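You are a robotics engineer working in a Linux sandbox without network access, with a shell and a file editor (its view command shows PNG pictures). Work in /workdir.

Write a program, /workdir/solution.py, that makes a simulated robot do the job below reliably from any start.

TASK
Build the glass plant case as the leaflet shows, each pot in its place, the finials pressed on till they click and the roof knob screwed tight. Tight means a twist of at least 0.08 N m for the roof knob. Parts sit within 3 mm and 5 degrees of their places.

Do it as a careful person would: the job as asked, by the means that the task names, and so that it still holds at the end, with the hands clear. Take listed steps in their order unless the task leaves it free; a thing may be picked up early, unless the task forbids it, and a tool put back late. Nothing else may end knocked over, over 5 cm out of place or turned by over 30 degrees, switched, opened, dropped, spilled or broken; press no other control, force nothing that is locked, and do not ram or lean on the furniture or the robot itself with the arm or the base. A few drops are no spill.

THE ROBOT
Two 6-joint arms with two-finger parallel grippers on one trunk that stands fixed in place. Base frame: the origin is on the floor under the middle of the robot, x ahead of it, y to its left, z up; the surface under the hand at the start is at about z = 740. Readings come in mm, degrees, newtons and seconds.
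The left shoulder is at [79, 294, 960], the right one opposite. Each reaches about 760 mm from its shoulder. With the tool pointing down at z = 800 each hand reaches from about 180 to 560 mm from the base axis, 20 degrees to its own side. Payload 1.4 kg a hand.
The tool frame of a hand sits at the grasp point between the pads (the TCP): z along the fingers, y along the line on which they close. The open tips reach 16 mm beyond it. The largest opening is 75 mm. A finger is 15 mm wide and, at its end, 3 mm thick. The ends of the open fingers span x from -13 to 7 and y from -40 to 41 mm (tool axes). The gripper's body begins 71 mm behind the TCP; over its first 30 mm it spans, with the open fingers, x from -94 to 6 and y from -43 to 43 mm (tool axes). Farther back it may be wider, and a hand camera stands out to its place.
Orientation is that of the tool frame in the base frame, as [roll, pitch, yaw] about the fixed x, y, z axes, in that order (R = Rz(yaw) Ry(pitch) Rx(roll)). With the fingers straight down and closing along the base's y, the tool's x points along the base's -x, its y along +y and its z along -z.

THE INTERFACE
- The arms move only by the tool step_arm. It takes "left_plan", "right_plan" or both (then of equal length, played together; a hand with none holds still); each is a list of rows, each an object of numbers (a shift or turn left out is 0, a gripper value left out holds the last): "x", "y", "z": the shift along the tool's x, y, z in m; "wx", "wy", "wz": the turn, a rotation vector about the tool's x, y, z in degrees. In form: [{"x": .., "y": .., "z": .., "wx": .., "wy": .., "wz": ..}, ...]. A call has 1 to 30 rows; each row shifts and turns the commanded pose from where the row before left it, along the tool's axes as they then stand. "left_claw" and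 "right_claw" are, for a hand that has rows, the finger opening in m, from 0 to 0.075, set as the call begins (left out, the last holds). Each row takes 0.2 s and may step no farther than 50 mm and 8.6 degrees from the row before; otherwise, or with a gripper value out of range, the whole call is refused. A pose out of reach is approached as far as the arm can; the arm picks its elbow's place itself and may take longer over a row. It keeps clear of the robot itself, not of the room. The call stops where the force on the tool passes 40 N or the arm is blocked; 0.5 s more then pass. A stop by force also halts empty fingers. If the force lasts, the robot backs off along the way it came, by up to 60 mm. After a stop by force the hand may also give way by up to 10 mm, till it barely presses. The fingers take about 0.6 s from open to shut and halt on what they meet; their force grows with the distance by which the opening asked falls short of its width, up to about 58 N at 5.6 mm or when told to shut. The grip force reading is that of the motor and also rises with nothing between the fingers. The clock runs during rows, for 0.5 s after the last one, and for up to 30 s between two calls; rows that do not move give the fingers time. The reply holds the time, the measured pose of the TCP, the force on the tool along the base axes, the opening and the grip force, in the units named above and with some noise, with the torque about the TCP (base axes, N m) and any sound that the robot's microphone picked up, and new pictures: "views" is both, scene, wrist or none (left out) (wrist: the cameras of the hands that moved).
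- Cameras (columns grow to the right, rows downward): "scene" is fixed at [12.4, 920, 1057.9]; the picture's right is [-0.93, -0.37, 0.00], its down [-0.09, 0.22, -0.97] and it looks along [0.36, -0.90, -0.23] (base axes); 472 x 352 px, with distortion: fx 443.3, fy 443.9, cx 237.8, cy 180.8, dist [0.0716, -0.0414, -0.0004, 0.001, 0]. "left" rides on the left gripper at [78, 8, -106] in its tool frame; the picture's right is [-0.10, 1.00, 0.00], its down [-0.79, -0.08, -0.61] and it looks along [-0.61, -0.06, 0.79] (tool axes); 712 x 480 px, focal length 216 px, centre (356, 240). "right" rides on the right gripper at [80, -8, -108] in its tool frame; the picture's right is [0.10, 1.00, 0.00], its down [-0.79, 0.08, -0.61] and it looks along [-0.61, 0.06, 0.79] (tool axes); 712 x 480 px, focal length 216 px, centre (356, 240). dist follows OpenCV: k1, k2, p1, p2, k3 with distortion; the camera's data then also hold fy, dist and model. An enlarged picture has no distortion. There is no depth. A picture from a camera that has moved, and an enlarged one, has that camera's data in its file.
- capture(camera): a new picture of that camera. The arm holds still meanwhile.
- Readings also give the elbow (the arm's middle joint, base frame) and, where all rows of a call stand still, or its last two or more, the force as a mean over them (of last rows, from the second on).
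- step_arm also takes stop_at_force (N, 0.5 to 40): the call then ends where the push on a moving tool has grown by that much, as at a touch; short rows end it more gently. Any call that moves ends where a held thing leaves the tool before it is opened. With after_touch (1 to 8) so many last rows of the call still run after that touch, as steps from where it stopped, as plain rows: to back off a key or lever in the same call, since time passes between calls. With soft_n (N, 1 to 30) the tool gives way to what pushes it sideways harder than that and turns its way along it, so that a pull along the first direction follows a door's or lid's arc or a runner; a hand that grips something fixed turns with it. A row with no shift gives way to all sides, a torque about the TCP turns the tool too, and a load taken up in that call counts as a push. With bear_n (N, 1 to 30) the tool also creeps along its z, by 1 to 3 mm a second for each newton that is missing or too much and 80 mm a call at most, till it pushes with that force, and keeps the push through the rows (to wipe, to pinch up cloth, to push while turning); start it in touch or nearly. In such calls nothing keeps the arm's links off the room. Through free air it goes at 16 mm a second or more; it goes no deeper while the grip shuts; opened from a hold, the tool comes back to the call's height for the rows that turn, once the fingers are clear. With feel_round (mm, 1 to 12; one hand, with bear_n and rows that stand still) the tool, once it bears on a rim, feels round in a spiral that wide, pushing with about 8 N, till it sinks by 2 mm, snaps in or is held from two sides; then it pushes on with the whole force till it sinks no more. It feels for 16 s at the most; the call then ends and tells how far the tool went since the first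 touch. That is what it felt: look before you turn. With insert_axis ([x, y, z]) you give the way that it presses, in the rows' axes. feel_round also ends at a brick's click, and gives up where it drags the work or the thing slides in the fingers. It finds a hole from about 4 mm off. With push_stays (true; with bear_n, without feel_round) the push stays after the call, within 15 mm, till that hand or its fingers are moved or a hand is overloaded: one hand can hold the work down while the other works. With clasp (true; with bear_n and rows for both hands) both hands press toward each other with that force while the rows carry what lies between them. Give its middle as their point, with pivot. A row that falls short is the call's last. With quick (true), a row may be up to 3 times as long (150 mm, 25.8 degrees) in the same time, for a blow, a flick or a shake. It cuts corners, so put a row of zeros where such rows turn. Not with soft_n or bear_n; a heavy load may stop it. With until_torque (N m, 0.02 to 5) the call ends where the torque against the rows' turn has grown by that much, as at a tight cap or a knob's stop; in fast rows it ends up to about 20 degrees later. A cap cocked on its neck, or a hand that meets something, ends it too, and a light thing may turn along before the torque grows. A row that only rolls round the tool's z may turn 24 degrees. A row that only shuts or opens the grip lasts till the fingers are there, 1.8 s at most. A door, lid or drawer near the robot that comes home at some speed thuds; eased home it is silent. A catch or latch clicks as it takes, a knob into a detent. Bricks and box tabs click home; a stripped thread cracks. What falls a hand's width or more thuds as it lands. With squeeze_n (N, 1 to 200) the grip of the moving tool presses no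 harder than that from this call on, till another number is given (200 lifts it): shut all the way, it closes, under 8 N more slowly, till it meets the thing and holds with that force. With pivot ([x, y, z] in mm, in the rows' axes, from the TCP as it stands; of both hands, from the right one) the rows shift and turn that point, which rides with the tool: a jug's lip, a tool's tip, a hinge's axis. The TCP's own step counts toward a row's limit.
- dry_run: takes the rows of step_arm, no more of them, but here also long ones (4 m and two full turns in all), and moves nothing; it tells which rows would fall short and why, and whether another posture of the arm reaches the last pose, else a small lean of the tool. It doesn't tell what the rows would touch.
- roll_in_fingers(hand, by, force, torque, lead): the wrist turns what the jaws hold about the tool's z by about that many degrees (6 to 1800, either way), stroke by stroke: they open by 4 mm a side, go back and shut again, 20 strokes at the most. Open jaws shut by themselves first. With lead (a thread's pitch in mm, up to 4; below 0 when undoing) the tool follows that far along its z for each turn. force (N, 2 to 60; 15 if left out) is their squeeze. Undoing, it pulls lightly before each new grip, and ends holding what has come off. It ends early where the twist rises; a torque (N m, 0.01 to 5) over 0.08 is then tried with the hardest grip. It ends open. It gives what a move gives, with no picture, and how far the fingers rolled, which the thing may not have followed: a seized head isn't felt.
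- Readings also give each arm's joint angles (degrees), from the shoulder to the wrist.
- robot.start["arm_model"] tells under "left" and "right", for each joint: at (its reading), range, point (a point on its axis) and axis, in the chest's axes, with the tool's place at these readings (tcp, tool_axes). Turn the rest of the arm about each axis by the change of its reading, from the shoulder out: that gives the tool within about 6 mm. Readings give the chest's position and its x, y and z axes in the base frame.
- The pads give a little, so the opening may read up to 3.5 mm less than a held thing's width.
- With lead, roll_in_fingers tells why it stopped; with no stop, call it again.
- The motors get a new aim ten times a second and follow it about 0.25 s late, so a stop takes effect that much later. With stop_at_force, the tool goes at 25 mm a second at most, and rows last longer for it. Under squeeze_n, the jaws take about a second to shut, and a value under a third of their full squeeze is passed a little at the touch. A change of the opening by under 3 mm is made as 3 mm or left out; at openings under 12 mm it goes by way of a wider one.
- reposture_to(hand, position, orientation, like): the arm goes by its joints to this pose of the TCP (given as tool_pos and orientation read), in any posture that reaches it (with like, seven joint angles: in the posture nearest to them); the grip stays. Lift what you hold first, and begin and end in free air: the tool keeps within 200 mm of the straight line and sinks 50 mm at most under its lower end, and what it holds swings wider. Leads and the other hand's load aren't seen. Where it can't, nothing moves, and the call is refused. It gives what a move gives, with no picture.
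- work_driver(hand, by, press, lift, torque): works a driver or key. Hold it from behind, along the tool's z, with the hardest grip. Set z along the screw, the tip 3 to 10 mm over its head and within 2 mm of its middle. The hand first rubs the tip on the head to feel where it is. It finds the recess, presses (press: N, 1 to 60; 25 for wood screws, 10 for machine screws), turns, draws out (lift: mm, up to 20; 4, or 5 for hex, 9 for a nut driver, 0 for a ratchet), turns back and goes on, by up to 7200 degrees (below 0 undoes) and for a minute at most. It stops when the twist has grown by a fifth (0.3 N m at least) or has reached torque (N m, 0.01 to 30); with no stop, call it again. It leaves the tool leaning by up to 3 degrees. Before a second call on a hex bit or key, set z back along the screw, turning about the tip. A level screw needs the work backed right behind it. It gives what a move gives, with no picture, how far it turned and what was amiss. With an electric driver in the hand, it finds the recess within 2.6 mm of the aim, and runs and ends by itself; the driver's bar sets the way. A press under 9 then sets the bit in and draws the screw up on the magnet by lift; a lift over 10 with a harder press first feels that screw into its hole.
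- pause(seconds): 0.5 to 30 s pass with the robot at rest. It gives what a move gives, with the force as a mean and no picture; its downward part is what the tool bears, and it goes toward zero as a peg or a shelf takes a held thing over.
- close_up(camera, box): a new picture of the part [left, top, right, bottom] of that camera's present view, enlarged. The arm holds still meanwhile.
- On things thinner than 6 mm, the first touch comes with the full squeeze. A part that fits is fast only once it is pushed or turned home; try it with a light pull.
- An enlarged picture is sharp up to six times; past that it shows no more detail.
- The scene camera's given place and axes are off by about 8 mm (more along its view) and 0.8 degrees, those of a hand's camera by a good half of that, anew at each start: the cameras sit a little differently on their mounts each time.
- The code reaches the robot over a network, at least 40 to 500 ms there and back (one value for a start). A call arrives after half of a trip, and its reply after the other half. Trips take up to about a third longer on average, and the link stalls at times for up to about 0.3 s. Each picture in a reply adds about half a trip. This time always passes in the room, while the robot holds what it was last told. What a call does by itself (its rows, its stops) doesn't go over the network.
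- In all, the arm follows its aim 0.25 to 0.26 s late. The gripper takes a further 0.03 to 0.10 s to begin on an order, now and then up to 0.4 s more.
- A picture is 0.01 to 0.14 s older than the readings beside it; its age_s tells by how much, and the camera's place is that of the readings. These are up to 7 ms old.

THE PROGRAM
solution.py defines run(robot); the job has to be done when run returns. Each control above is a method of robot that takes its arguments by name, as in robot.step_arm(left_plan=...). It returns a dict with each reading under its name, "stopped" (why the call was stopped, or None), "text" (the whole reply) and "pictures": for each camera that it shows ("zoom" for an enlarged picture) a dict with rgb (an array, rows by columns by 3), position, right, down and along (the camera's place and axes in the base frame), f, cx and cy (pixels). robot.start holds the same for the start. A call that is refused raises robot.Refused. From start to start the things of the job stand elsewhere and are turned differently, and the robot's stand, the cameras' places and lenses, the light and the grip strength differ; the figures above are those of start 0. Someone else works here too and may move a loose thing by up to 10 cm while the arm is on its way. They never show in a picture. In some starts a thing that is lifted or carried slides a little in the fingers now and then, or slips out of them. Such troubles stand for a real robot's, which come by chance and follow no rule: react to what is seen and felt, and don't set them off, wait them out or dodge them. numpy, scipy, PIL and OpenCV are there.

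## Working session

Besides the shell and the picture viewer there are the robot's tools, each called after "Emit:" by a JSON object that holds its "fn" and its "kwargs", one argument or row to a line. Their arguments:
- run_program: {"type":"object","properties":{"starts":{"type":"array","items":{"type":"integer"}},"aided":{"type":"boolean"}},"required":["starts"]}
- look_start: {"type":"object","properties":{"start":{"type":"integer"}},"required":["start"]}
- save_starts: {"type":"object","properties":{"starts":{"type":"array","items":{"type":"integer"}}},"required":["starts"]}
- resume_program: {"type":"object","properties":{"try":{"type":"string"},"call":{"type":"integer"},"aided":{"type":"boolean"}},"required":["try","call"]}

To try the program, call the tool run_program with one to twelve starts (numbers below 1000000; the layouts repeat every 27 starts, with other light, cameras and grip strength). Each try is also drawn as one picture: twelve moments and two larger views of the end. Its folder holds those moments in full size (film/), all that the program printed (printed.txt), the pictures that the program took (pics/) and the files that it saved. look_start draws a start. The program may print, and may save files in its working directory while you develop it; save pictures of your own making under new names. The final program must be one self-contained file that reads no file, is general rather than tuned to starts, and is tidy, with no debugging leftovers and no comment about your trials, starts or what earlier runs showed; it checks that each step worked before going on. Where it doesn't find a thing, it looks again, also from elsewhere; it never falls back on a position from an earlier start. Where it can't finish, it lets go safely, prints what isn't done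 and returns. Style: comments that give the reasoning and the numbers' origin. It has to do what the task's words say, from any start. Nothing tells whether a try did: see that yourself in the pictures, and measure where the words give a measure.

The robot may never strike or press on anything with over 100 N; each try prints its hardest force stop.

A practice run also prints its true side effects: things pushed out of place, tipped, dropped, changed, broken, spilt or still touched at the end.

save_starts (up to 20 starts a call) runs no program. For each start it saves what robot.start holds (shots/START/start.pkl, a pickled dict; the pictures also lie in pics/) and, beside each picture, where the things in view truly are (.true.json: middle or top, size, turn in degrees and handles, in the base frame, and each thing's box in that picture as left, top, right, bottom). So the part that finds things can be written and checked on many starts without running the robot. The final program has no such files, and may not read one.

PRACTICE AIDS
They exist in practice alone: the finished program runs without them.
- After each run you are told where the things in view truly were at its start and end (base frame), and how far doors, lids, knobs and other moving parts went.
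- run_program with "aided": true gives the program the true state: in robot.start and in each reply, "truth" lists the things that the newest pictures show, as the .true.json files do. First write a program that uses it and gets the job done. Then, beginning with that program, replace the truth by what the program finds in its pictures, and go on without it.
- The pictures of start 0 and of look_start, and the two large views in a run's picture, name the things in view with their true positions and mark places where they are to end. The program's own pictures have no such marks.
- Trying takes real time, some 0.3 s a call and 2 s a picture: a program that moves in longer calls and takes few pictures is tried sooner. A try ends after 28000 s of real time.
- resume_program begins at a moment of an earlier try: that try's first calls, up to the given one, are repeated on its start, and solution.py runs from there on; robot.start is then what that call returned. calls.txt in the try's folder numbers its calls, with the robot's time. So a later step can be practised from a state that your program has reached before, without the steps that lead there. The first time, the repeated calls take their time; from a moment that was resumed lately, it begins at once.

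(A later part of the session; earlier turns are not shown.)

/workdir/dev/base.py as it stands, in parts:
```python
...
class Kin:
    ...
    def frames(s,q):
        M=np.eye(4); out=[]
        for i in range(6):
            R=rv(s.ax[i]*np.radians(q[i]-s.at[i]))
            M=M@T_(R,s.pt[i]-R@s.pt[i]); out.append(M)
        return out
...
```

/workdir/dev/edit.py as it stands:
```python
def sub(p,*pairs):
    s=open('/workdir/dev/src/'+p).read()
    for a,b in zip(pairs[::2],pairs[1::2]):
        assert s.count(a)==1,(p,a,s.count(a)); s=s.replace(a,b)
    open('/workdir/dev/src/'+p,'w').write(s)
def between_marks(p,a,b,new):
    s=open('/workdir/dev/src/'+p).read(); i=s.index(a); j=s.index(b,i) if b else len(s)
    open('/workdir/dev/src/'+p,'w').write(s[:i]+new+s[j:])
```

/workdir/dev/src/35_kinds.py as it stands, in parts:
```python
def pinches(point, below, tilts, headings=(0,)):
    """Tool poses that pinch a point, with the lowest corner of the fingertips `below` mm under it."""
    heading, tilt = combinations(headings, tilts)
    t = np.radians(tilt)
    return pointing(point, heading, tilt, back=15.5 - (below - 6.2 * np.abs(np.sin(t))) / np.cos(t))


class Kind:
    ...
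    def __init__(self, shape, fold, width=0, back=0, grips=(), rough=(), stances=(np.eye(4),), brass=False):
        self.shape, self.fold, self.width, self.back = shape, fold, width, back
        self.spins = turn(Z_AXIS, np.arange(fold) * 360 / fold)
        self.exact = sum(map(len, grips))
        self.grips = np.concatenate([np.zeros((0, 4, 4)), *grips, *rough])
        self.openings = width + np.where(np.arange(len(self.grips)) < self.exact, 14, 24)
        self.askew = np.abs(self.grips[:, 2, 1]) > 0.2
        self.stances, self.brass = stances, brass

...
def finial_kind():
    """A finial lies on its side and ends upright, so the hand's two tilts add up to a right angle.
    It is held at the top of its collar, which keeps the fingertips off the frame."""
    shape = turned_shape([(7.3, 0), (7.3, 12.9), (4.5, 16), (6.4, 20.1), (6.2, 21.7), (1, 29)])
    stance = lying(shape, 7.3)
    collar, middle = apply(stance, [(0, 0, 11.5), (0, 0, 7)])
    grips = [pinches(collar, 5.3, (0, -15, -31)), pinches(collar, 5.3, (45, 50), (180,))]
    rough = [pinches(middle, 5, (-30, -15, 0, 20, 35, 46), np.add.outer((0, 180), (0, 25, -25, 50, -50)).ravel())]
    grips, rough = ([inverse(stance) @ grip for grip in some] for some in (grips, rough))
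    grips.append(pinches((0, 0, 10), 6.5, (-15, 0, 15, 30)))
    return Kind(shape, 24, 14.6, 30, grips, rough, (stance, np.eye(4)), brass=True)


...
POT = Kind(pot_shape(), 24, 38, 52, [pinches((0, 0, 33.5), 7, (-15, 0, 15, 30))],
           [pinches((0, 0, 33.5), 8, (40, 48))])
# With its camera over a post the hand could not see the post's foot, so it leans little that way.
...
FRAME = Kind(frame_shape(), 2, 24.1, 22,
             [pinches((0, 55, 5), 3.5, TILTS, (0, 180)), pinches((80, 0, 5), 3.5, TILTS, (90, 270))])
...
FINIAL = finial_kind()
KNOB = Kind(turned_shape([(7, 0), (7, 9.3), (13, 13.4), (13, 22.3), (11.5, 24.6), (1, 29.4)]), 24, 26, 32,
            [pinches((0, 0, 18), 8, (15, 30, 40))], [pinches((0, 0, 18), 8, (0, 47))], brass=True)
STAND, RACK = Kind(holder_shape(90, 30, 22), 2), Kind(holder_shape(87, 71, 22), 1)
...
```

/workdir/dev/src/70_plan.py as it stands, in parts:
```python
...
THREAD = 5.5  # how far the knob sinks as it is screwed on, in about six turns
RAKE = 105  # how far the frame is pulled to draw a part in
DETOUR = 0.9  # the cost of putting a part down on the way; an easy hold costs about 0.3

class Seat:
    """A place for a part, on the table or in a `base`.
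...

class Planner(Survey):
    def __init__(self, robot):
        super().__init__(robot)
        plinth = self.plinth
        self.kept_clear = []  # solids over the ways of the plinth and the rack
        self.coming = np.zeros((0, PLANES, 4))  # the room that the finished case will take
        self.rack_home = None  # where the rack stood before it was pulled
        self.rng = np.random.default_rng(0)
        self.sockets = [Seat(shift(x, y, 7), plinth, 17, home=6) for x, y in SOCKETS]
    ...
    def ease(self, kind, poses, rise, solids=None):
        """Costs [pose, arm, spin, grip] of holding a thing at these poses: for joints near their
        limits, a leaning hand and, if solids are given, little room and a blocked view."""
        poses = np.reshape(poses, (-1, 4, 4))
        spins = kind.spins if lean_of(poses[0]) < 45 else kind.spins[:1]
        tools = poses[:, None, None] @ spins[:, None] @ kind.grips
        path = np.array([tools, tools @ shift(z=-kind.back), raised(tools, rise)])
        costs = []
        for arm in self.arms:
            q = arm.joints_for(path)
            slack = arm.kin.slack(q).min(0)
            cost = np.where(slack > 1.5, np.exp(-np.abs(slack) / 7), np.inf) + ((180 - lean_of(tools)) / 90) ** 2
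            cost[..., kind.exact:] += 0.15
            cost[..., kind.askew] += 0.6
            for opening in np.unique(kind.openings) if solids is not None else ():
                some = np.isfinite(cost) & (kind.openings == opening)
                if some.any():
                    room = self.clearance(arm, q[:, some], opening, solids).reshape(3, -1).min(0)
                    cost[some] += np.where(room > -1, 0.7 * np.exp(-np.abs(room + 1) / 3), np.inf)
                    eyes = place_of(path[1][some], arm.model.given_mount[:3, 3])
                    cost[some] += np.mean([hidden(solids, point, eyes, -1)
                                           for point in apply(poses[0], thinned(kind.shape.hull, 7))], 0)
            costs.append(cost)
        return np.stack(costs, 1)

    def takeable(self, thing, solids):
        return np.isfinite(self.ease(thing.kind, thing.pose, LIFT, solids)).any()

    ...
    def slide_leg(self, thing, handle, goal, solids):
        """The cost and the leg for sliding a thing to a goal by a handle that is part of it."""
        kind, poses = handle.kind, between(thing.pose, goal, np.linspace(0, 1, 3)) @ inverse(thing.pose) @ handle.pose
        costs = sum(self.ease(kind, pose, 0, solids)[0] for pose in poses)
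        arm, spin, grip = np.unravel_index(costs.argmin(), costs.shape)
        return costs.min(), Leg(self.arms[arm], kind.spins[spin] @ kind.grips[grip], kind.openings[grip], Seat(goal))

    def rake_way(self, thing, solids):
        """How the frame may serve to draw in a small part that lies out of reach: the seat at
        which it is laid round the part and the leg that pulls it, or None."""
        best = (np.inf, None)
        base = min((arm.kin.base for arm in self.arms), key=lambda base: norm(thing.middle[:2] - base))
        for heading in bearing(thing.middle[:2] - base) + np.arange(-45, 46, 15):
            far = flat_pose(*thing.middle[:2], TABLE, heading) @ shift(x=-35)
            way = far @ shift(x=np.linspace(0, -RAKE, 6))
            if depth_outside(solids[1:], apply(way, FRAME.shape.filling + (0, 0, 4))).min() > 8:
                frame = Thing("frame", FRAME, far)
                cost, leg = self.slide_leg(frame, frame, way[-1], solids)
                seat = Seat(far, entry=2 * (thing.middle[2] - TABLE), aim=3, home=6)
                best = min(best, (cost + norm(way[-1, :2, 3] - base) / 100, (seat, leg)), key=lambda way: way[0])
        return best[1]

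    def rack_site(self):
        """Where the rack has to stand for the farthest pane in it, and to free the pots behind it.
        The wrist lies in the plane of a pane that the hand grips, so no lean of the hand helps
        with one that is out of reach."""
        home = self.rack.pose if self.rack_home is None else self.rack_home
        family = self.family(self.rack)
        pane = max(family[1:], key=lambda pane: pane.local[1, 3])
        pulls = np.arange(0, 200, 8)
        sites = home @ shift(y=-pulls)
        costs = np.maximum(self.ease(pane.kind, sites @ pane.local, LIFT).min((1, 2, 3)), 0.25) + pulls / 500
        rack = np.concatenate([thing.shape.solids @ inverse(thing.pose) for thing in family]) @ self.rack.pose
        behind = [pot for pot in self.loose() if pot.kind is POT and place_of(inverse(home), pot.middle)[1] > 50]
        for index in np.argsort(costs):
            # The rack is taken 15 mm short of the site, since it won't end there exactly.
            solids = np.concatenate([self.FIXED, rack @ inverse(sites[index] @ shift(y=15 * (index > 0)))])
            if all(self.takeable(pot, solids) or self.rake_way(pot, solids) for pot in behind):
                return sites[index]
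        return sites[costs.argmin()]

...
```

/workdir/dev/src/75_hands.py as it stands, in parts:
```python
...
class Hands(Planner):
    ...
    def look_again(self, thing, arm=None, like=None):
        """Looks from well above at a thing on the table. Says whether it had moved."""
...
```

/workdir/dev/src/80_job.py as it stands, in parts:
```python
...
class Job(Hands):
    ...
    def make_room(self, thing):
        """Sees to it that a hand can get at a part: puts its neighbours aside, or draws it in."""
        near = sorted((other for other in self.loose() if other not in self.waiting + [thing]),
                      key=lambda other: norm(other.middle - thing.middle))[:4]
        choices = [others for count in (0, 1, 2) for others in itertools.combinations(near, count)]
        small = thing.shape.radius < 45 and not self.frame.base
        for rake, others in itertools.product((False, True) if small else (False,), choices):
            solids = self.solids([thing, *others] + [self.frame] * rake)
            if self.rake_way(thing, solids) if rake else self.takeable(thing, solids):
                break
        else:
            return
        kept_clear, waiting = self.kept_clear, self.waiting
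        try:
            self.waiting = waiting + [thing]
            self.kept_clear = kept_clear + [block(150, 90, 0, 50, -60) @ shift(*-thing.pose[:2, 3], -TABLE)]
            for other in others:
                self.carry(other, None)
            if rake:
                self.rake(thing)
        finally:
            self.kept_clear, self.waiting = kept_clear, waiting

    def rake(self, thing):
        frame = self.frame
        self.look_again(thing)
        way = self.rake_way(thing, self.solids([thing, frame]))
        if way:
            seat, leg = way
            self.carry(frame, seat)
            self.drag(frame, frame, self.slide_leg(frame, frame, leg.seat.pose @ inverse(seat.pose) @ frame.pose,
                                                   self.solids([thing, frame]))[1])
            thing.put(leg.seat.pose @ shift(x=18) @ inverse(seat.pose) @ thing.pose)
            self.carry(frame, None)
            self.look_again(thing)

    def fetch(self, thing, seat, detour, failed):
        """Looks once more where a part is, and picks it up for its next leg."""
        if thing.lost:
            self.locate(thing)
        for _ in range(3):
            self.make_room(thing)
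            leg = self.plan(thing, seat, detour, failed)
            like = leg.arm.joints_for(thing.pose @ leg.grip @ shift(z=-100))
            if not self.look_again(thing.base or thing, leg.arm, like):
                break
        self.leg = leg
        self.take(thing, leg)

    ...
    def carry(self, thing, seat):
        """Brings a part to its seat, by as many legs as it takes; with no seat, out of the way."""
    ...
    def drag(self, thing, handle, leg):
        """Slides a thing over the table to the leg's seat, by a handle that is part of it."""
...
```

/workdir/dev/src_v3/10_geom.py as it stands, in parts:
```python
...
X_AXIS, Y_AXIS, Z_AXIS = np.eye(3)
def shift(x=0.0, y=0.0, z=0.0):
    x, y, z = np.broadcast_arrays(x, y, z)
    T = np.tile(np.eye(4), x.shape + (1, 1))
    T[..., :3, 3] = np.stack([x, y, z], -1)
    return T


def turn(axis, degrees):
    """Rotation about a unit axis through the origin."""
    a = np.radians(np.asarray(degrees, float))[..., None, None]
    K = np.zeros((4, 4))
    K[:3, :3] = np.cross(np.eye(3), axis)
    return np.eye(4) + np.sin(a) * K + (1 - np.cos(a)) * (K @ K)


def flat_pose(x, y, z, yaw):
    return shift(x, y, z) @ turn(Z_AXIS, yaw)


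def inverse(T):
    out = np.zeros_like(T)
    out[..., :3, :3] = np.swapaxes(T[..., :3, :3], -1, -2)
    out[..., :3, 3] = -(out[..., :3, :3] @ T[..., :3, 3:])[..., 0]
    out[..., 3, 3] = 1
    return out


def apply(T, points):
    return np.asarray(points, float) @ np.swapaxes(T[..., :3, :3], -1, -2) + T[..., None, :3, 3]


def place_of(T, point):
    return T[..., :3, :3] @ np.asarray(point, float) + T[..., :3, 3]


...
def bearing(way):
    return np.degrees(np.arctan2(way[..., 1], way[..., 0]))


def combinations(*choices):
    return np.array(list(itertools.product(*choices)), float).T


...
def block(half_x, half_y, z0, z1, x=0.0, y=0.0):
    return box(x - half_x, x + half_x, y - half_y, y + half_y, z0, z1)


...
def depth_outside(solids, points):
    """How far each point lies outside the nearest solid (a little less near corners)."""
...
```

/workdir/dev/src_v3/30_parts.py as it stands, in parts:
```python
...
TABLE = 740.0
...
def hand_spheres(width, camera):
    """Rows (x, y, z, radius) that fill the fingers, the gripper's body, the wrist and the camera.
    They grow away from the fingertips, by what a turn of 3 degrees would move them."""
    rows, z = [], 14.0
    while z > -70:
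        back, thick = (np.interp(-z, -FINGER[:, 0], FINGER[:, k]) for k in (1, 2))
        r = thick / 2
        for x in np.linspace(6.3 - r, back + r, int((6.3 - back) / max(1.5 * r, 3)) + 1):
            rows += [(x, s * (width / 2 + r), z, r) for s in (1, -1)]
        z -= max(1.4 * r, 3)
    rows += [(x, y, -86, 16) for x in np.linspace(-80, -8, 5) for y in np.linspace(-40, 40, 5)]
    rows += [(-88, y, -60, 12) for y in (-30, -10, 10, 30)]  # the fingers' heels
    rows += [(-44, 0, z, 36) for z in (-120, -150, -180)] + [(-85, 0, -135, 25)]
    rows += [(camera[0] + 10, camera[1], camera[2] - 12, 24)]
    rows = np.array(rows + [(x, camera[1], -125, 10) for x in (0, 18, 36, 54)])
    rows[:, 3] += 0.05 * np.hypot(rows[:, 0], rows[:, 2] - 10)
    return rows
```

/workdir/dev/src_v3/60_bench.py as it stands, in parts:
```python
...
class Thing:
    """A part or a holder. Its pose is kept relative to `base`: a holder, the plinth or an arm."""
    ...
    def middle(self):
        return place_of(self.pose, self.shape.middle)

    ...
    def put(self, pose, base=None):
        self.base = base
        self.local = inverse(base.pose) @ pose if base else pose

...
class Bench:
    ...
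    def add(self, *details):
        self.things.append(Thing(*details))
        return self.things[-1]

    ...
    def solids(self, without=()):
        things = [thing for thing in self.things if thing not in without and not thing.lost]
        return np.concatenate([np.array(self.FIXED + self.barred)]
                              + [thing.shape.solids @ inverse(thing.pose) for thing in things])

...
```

Emit:
{"fn": "resume_program", "kwargs": {
  "try": "023_start0",
  "call": 501
}}

```text
start 0: the program ran to its end; ended at 1025 s after 46 calls; force stops 0; side effects: none; picture: runs/031_start0/film.png
truly, at the start (base frame, mm): case plinth middle [496.0, 80.0, 752.0], turned 24.0 degrees; pot grid middle [286.0, 249.0, 758.0], turned -98.0 degrees; orange thumb pot middle [206.0, 394.0, 773.0], turned 180.0 degrees; blue thumb pot middle [338.0, 504.0, 773.0], turned 42.0 degrees; yellow thumb pot middle [442.0, 477.0, 773.0], turned -97.0 degrees; white thumb pot middle [279.0, 395.0, 773.0], turned 50.0 degrees; corner post middle [348.0, -360.0, 819.0], turned -93.0 degrees; corner post middle [394.0, -363.0, 819.0], turned -93.0 degrees; corner post middle [440.0, -365.0, 819.0], turned -93.0 degrees; corner post middle [485.0, -368.0, 819.0], turned -93.0 degrees; short pane middle [379.0, 348.0, 799.0], turned -95.0 degrees; short pane middle [415.0, 345.0, 799.0], turned -95.0 degrees; long pane middle [451.0, 342.0, 799.0], turned -95.0 degrees; long pane middle [486.0, 338.0, 799.0], turned -95.0 degrees; top frame middle [348.0, -180.0, 745.0], turned -87.0 degrees; glazed roof middle [576.0, -248.0, 775.0], turned 85.0 degrees
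truly, at the end (base frame, mm): case plinth middle [357.0, 66.0, 752.0], turned 0.0 degrees; pot grid middle [356.0, 66.0, 764.0], turned -180.0 degrees; orange thumb pot middle [319.0, 87.0, 779.0], turned 44.0 degrees; blue thumb pot middle [393.0, 88.0, 779.0], turned 119.0 degrees; yellow thumb pot middle [321.0, 43.0, 779.0], turned 27.0 degrees; white thumb pot middle [393.0, 43.0, 779.0], turned -81.0 degrees; corner post middle [437.0, 121.0, 821.0], turned 0.0 degrees; corner post middle [437.0, 11.0, 821.0], turned -90.0 degrees; corner post middle [277.0, 121.0, 821.0], turned 0.0 degrees; corner post middle [276.0, 11.0, 821.0], turned 0.0 degrees; short pane middle [437.0, 65.0, 818.0], turned 90.0 degrees; short pane middle [277.0, 66.0, 818.0], turned 90.0 degrees; long pane middle [357.0, 11.0, 818.0], turned 180.0 degrees; long pane middle [357.0, 121.0, 818.0], turned 180.0 degrees; top frame middle [356.0, 66.0, 879.0], turned 0.0 degrees; glazed roof middle [576.0, -248.0, 775.0], turned 85.0 degrees
reached step 16 calls 547 real 42 cpu 1
```

```bash
cd /workdir; cut -c1-200 runs/031*/trace.txt
```

```text
[0 1s] begin 22:45:48
[501 1s] STEP 16 the frame
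[504 5s] tilt 56 0 low 6.5 [  90.64   -6.25 -119.82   24.  ] tip 24.6 lag -1.4 rot 0.5 [-2.4 -1.6  1.3] z row [ -0.83  -0.    -0.56 778.  ]
[505 6s] tilt 56 0 low 3.1 [  90.64   -6.25 -119.82   24.  ] tip 21.1 lag -0.9 rot 0.3 [-0.2 -1.1  0.4] z row [ -0.83  -0.    -0.56 774.51]
[506 7s] tilt 56 0 low -1.8 [  90.64   -6.25 -119.82   24.  ] tip 16.0 lag -2.0 rot 0.4 [-0.2  0.   2. ] z row [ -0.83  -0.    -0.56 769.41]
[507 7s] tilt 56 0 low -5.4 [  90.64   -6.25 -119.82   24.  ] tip 12.7 lag -1.4 rot 0.3 [ 0.5 -0.3  1.4] z row [ -0.83  -0.    -0.56 766.03]
[508 8s] tilt 56 0 low -8.8 [  90.64   -6.25 -119.82   24.  ] tip 8.9 lag -1.1 rot 0.4 [-1.   0.3  2.2] z row [ -0.83  -0.    -0.56 762.34]
[509 9s] tilt 56 0 low -13.1 [  90.64   -6.25 -119.82   24.  ] tip 4.6 lag -1.4 rot 0.4 [-0.3 -0.8  1.2] z row [ -0.83  -0.    -0.56 758.04]
[510 10s] tilt 56 0 low -15.5 [  90.64   -6.25 -119.82   24.  ] tip 2.6 lag 0.5 rot 0.3 [-4.5 -0.8 18.7] z row [ -0.83  -0.    -0.56 755.95]
[514 14s] tilt 64 0 low 1.9 [  90.64   -6.25 -119.82   24.  ] tip 42.4 lag -2.6 rot 0.2 [-1.8 -1.   1.5] z row [ -0.9    0.    -0.44 794.42]
[515 15s] tilt 64 0 low -1.1 [  90.64   -6.25 -119.82   24.  ] tip 39.7 lag -1.4 rot 0.1 [-1.9  0.5  1.4] z row [ -0.9    0.    -0.44 791.62]
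[516 15s] tilt 64 0 low -5.9 [  90.64   -6.25 -119.82   24.  ] tip 34.9 lag -2.2 rot 0.1 [-0.2 -0.5  1.2] z row [ -0.9    0.    -0.44 786.83]
[517 16s] tilt 64 0 low -9.0 [  90.64   -6.25 -119.82   24.  ] tip 31.4 lag -1.6 rot 0.2 [-1.  -0.6  2.1] z row [ -0.9    0.    -0.44 783.44]
[518 17s] tilt 64 0 low -12.3 [  90.64   -6.25 -119.82   24.  ] tip 28.4 lag -0.7 rot 0.2 [-0.2  0.   0.9] z row [ -0.9    0.    -0.44 780.35]
[519 18s] tilt 64 0 low -14.4 [  90.64   -6.25 -119.82   24.  ] tip 26.1 lag 1.0 rot 0.2 [-8.5 -1.3 21.6] z row [ -0.9   -0.    -0.44 778.06]
[523 22s] tilt 72 0 low 2.0 [  90.64   -6.25 -119.82   24.  ] tip 63.9 lag -2.9 rot 0.4 [-0.2 -1.   2.8] z row [ -0.95   0.    -0.31 814.42]
[524 22s] tilt 72 0 low -1.5 [  90.64   -6.25 -119.82   24.  ] tip 60.4 lag -2.4 rot 0.3 [-0.8 -0.8  0.8] z row [ -0.95   0.    -0.31 810.93]
[525 23s] tilt 72 0 low -5.4 [  90.64   -6.25 -119.82   24.  ] tip 56.6 lag -2.3 rot 0.3 [-0.7 -0.4  1. ] z row [ -0.95   0.    -0.31 807.03]
[526 24s] tilt 72 0 low -8.6 [  90.64   -6.25 -119.82   24.  ] tip 53.3 lag -1.7 rot 0.4 [-0.5 -0.1  2.1] z row [ -0.95   0.    -0.31 803.73]
[527 24s] tilt 72 0 low -12.5 [  90.64   -6.25 -119.82   24.  ] tip 49.4 lag -1.6 rot 0.4 [-2.8 -1.7  6.5] z row [ -0.95   0.    -0.31 799.84]
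[528 25s] tilt 72 0 low -13.6 [  90.64   -6.25 -119.82   24.  ] tip 48.6 lag 1.6 rot 0.3 [-14.3  -4.5  33.1] z row [ -0.95  -0.    -0.31 799.05]
[532 29s] tilt 66 30 low 5.6 [  90.64   -6.25 -119.82   24.  ] tip 38.7 lag -1.0 rot 0.3 [-0.1  0.8  1. ] z row [ -0.79   0.45  -0.41 794.95]
[533 29s] tilt 66 30 low 0.9 [  90.64   -6.25 -119.82   24.  ] tip 33.7 lag -2.0 rot 0.4 [-1.   0.6  0.8] z row [ -0.79   0.45  -0.41 789.97]
[534 30s] tilt 66 30 low -3.7 [  90.64   -6.25 -119.82   24.  ] tip 29.5 lag -2.2 rot 0.2 [-1.1  0.2  0.5] z row [ -0.79   0.45  -0.41 785.78]
[535 31s] tilt 66 30 low -7.8 [  90.64   -6.25 -119.82   24.  ] tip 25.4 lag -2.3 rot 0.2 [-0.2  0.1  1.1] z row [ -0.79   0.45  -0.41 781.69]
[536 32s] tilt 66 30 low -11.2 [  90.64   -6.25 -119.82   24.  ] tip 21.7 lag -2.1 rot 0.4 [-1.6 -1.3  5.1] z row [ -0.79   0.46  -0.41 777.98]
[537 33s] tilt 66 30 low -11.6 [  90.64   -6.25 -119.82   24.  ] tip 21.0 lag 1.4 rot 1.5 [-6.5 -5.7 17.9] z row [ -0.78   0.47  -0.41 777.44]
[541 37s] tilt 66 -30 low 5.3 [  90.64   -6.25 -119.82   24.  ] tip 32.5 lag -2.4 rot 0.3 [ 0.  -0.7  2.1] z row [ -0.79  -0.46  -0.41 788.83]
[542 38s] tilt 66 -30 low 1.8 [  90.64   -6.25 -119.82   24.  ] tip 29.1 lag -1.9 rot 0.2 [0.4 0.1 1.5] z row [ -0.79  -0.46  -0.41 785.35]
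[543 38s] tilt 66 -30 low -2.2 [  90.64   -6.25 -119.82   24.  ] tip 25.1 lag -1.9 rot 0.3 [-0.2 -1.   1.5] z row [ -0.79  -0.46  -0.41 781.37]
[544 39s] tilt 66 -30 low -6.3 [  90.64   -6.25 -119.82   24.  ] tip 21.0 lag -2.0 rot 0.3 [-0.7  0.7  1.3] z row [ -0.79  -0.46  -0.41 777.28]
[545 40s] tilt 66 -30 low -10.5 [  90.64   -6.25 -119.82   24.  ] tip 16.8 lag -2.2 rot 0.3 [-0.5 -0.5  2.5] z row [ -0.79  -0.46  -0.41 773.09]
[546 41s] tilt 66 -30 low -12.9 [  90.64   -6.25 -119.82   24.  ] tip 14.4 lag -0.5 rot 1.3 [-6.9  5.1 16.8] z row [ -0.79  -0.47  -0.41 770.74]
[547 42s] [  80.64   -6.25 -107.82] [  72.28   -9.71 -100.87]
```

```bash
cd /workdir/dev; python3 - <<'E'
from edit import *
sub('30_parts.py',"what a turn of 3 degrees would move them","what a turn of 2 degrees would move them",
"[(camera[0] + 10, camera[1], camera[2] - 12, 24)]","[(camera[0] + 6, camera[1], camera[2] - 8, 16)]",
"rows[:, 3] += 0.05 *","rows[:, 3] += 0.035 *")
sub('35_kinds.py',
'''    rough = [pinches(middle, 5, (-30, -15, 0, 20, 35, 46), np.add.outer((0, 180), (0, 25, -25, 50, -50)).ravel())]
''','''    tilts = (-30, -15, 0, 20, 35, 46, 52)
    rough = [pinches(middle, 5, tilts, np.add.outer((0, 180), (0, 25, -25, 50, -50)).ravel())]
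    # End on, the pads must cover its point with their lowest corner.
    rough += [shift(*stance[:3, 2] * 7.5) @ pinches(middle, 5.5, tilts, (side + off,)) @ shift(x=-0.1 * np.array(tilts))
              for side in (90, 270) for off in (0, 18, -18)]
''',
"self.askew = np.abs(self.grips[:, 2, 1]) > 0.2","self.askew = np.abs(np.abs(self.grips[:, 2, 1]) - 0.55) < 0.3",
"[pinches((0, 0, 33.5), 8, (40, 48))]","[pinches((0, 0, 33.5), 8, (40, 48, 54, 59))]",
"[pinches((0, 0, 18), 8, (0, 47))]","[pinches((0, 0, 18), 8, (0, 47, 52, 55))]")
sub('70_plan.py',"0.7 * np.exp(-np.abs(room + 1) / 3)","0.9 * np.exp(-np.abs(room + 1) / 4)")
between_marks('70_plan.py','    def rake_way(','    def rack_site(','''    def rake_way(self, thing, solids):
        """How the frame may serve to draw in a small part that lies out of reach: the seat at
        which it is laid round the part and the one to which it is pulled, or None."""
        base = min((arm.kin.base for arm in self.arms), key=lambda base: norm(thing.middle[:2] - base))
        yaw, x, y, aside, pull = combinations(range(0, 180, 15), (-43, 0, 43), (-18, 0, 18), (-30, 0, 30), (60, 90))
        far = flat_pose(*thing.middle[:2], TABLE, yaw) @ shift(-x, -y)
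        way = turn(Z_AXIS, bearing(base - thing.middle[:2]) + aside)[:, :3, 0] * pull[:, None]
        near = shift(*way.T) @ far
        drawn = norm(raked(thing, near)[:, :2] - base, axis=1)
        points = np.hstack([apply(poses, FRAME.shape.filling + (0, 0, 4)) for poses in (far, near)])
        fits = (drawn < 660) & (depth_outside(solids[1:], points).min(1) > 8)
        for index in np.flatnonzero(fits)[np.argsort(norm(far[fits, :2, 3] - base, axis=1))[:10]]:
            frame = Thing("frame", FRAME, far[index])
            if self.slide_leg(frame, frame, near[index], solids)[0] < 4:
                return Seat(far[index], entry=2 * (thing.middle[2] - TABLE), aim=3, home=6), near[index]
        return None

''')
sub('70_plan.py',"RAKE = 105  # how far the frame is pulled to draw a part in\n","",
'''class Planner(Survey):''','''def raked(thing, frames):
    """Where the middle of a small part ends when the frame that lies round it is moved there."""
    inside = np.clip(place_of(inverse(frames), thing.middle), (-57, -32, 0), (57, 32, 40))
    return (frames[..., :3, :3] @ inside[..., None])[..., 0] + frames[..., :3, 3]


class Planner(Survey):''',
"if all(self.takeable(pot, solids) or self.rake_way(pot, solids) for pot in behind):","if all(self.takeable(pot, solids) for pot in behind):")
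between_marks('80_job.py','    def rake(','    def fetch(','''    def rake(self, thing):
        frame = self.frame
        self.look_again(thing)
        way = self.rake_way(thing, self.solids([thing, frame]))
        if way:
            self.carry(frame, way[0])
            near = way[1] @ inverse(way[0].pose) @ frame.pose
            self.drag(frame, frame, self.slide_leg(frame, frame, near, self.solids([thing, frame]))[1])
            thing.put(shift(*raked(thing, frame.pose) - thing.middle) @ thing.pose)
            self.carry(frame, None)
            self.look_again(thing)

''')
sub('80_job.py',"block(150, 90, 0, 50, -60)","block(235, 110, 0, 50, -105)")
E
python3 - <<'E'
import sys; sys.path.insert(0,'/workdir/dev')
from lib import *
g=FINIAL.stances[0]@FINIAL.grips
print(len(g),FINIAL.askew.sum()); 
for T in g[-14:]: print(T[:3,3],place_of(T,(6.2,0,15.5)),place_of(T,(-6,0,15.5)),T[:3,1])
E
(python3 mock.py 4 12 20 > /tmp/ma.txt &  python3 mock.py 26 18 13 > /tmp/mb.txt; wait); cat /tmp/ma.txt /tmp/mb.txt
```

```text
121 56
[ 1.16 -3.58 19.82] [-2.89  8.9   9.5 ] [ 0.37 -1.15  3.4 ] [0.95 0.31 0.  ]
[ 0.47 -1.44 18.76] [-2.62  8.07  5.4 ] [ 1.02 -3.14  2.24] [0.95 0.31 0.  ]
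[ 0.   0.  17.3] [-1.92  5.9   1.8 ] [ 1.85 -5.71  1.8 ] [0.95 0.31 0.  ]
[-0.68  2.08 19.17] [-0.84  2.58  2.48] [ 2.7  -8.32  6.66] [0.95 0.31 0.  ]
[-1.44  4.43 20.06] [-0.26  0.81  3.81] [ 2.83 -8.7  10.81] [0.95 0.31 0.  ]
[-2.13  6.54 20.34] [-0.01  0.03  5.11] [ 2.61 -8.03 13.88] [0.95 0.31 0.  ]
[-2.54  7.82 20.33] [ 0.05 -0.16  5.9 ] [ 2.37 -7.31 15.51] [0.95 0.31 0.  ]
[-1.16 -3.58 19.82] [2.89 8.9  9.5 ] [-0.37 -1.15  3.4 ] [ 0.95 -0.31  0.  ]
[-0.47 -1.44 18.76] [2.62 8.07 5.4 ] [-1.02 -3.14  2.24] [ 0.95 -0.31  0.  ]
[ 0.   0.  17.3] [1.92 5.9  1.8 ] [-1.85 -5.71  1.8 ] [ 0.95 -0.31  0.  ]
[ 0.68  2.08 19.17] [0.84 2.58 2.48] [-2.7  -8.32  6.66] [ 0.95 -0.31  0.  ]
[ 1.44  4.43 20.06] [0.26 0.81 3.81] [-2.83 -8.7  10.81] [ 0.95 -0.31  0.  ]
[ 2.13  6.54 20.34] [0.01 0.03 5.11] [-2.61 -8.03 13.88] [ 0.95 -0.31  0.  ]
[ 2.54  7.82 20.33] [-0.05 -0.16  5.9 ] [-2.37 -7.31 15.51] [ 0.95 -0.31  0.  ]
4 OK | sim 1152 pics 130 cpu 36 site [360. 108.] 177 rack 0 drags plin pane pane | kno2 pot5 gri1 pos4 pan4 fra1 fin6 roo1
12 OK | sim 1172 pics 135 cpu 29 site [420.  84.] 109 rack 0 drags plin pane pane | gri1 pot4 kno2 pos4 pan4 fra1 fin7 roo2
20 FAIL 3 the orange pot is not where it was expected | sim 111 pics 26 cpu 14 site [340. -36.] 180 rack 0 drags plin | kno1 gri1 pot6
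      3:TROUBLE the orange pot is not where it was expected ; 3:TROUBLE the orange pot is not where it was expected ; 3:TROUBLE the orange pot is not where it was expected ; 3:TROUBLE the orange pot is not where it was expected ; 3:TROUBLE the orange pot is not where it was expected ; 3:TROUBLE the orange pot is not where it was expected
26 OK | sim 1149 pics 132 cpu 36 site [360. 108.] 85 rack 0 drags plin pane pane | kno2 pot6 gri1 pos4 pan4 fra1 fin5 fin~1 roo1
18 OK | sim 1119 pics 126 cpu 32 site [380.  84.] -1 rack 0 drags plin | pot5 gri1 pos4 pan4 fra1 fin8 roo1 kno1
13 OK | sim 1134 pics 129 cpu 31 site [380.  60.] 10 rack 24 drags plin pane pane | kno2 pot5 gri1 pos4 pan4 fra1 fin6 roo1
      1:room left -7 yellow pot [322. 125. 766.]
```

```bash
cd /workdir/dev; python3 - <<'E'
from edit import *
sub('35_kinds.py',
'''    rough += [shift(*stance[:3, 2] * 7.5) @ pinches(middle, 5.5, tilts, (side + off,)) @ shift(x=-0.1 * np.array(tilts))
              for side in (90, 270) for off in (0, 18, -18)]
''','''    rough += [turn(Z_AXIS, heading) @ shift(x=0.08 * np.array(tilts)) @ pinches((0, 0, 7.3), 5.5, tilts)
              for heading in (72, 90, 108, 252, 270, 288)]
''',"< self.exact, 14, 24)","< self.exact, 14, 28)")
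E
python3 mock.py v 20 until=4 | tail -22; python3 mock.py v 4 | grep -A3 -E "STEP (7|1[6-9]|2)" | cut -c1-110 | head -50;  python3 mock.py v 13 until=2
```

```text
STEP 0 finding the parts 0
STEP 1 bringing the plinth within reach 0
 leg knob left from [228.  11. 766.] lean 0 to [378. 349. 766.] lean 0 table
 drag plinth [357. -69.] -> [340. -36.] -180
STEP 2 the grid 47
 leg grid left from [266. 131. 773.] lean 8 to [340. -29. 779.] lean 8 plinth
STEP 3 the orange pot 77
 leg orange pot left from [193. 199. 783.] lean 15 to [302. -16. 789.] lean 15 plinth
   ## TROUBLE the orange pot is not where it was expected
 leg orange pot left from [193. 199. 783.] lean 15 to [302. -16. 789.] lean 15 plinth
   ## TROUBLE the orange pot is not where it was expected
 leg orange pot left from [193. 199. 783.] lean 15 to [302. -16. 789.] lean 15 plinth
   ## TROUBLE the orange pot is not where it was expected
 leg orange pot left from [193. 199. 783.] lean 15 to [303. -16. 789.] lean 15 plinth
   ## TROUBLE the orange pot is not where it was expected
 leg orange pot left from [193. 199. 783.] lean 15 to [302. -16. 789.] lean 15 plinth
   ## TROUBLE the orange pot is not where it was expected
 leg orange pot left from [193. 199. 783.] lean 15 to [303. -16. 789.] lean 15 plinth
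   ## TROUBLE the orange pot is not where it was expected
20 FAIL 3 the orange pot is not where it was expected | sim 111 pics 26 cpu 14 site [340. -36.] 180 rack 0 drags plin | kno1 gri1 pot6
STEP 2 the grid 74
 leg grid left from [360. 354. 772.] lean 0 to [360. 114. 778.] lean 0 plinth
STEP 3 the orange pot 100
 leg orange pot left from [615. 505. 783.] lean 30 to [323. 137. 789.] lean 30 plinth
--
STEP 7 the posts 217
 leg roof right from [ 510. -127.  806.] lean 30 to [568. -36. 806.] lean 30 table
 leg frame right from [258. -95. 757.] lean 44 to [ 703. -171.  757.] lean 44 table
 drag frame [ 715. -226.] -> [ 633. -190.] 0
--
STEP 16 the frame 645
STEP 17 the frame 645
 leg frame right from [ 553. -193.  758.] lean 15 to [280. 108. 892.] lean 15 plinth
STEP 18 the finials 680
 leg finial right from [ 274. -343.  758.] lean 0 to [ 363. -144.  758.] lean 0 table
 leg finial left from [ 350. -136.  757.] lean 50 to [443. 168. 907.] lean 40 plinth
STEP 19 the finials 761
 leg finial right from [ 308. -248.  758.] lean 31 to [282. 156. 902.] lean 59 plinth
STEP 20 the finials 815
 leg finial right from [ 359. -371.  757.] lean 45 to [439.  39. 906.] lean 45 plinth
STEP 21 the finials 874
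 leg finial right from [ 683. -222.  757.] lean 46 to [425. -66. 757.] lean 46 table
 leg finial right from [429. -76. 757.] lean 50 to [284.  50. 907.] lean 40 plinth
STEP 22 the roof 959
 leg roof left from [565. -36. 804.] lean 44 to [351. 108. 942.] lean 44 plinth
STEP 23 the knob 991
 leg knob left from [336. 539. 767.] lean 15 to [358. 109. 971.] lean 15 plinth
4 OK | sim 1213 pics 138 cpu 49 site [360. 108.] 177 rack 0 drags plin fram pane pane | kno2 pot5 gri1 roo2 fr
STEP 0 finding the parts 0
STEP 1 bringing the plinth within reach 0
 leg knob left from [322. 125. 766.] lean 0 to [314. 521. 766.] lean 0 table
   ## room left -7 yellow pot [322. 125. 766.]
 leg yellow pot left from [308. 116. 782.] lean 0 to [366. 431. 782.] lean 0 table
 drag plinth [456. 111.] -> [380.  60.] 10
13 OK | sim 74 pics 9 cpu 14 site [380.  60.] 10 rack 0 drags plin | kno1 pot1
```

```bash
cd /workdir && ls && wc -l dev/src/*.py
```

```text
dev
pics
runs
shots
solution.py
start0
    13 dev/src/00_head.py
   239 dev/src/10_geom.py
   128 dev/src/20_kin.py
   182 dev/src/30_parts.py
    87 dev/src/35_kinds.py
   211 dev/src/40_vision.py
   111 dev/src/42_search.py
    49 dev/src/45_calib.py
   139 dev/src/50_arm.py
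   193 dev/src/60_bench.py
   233 dev/src/65_survey.py
   300 dev/src/70_plan.py
   240 dev/src/75_hands.py
   285 dev/src/80_job.py
  2410 total
```

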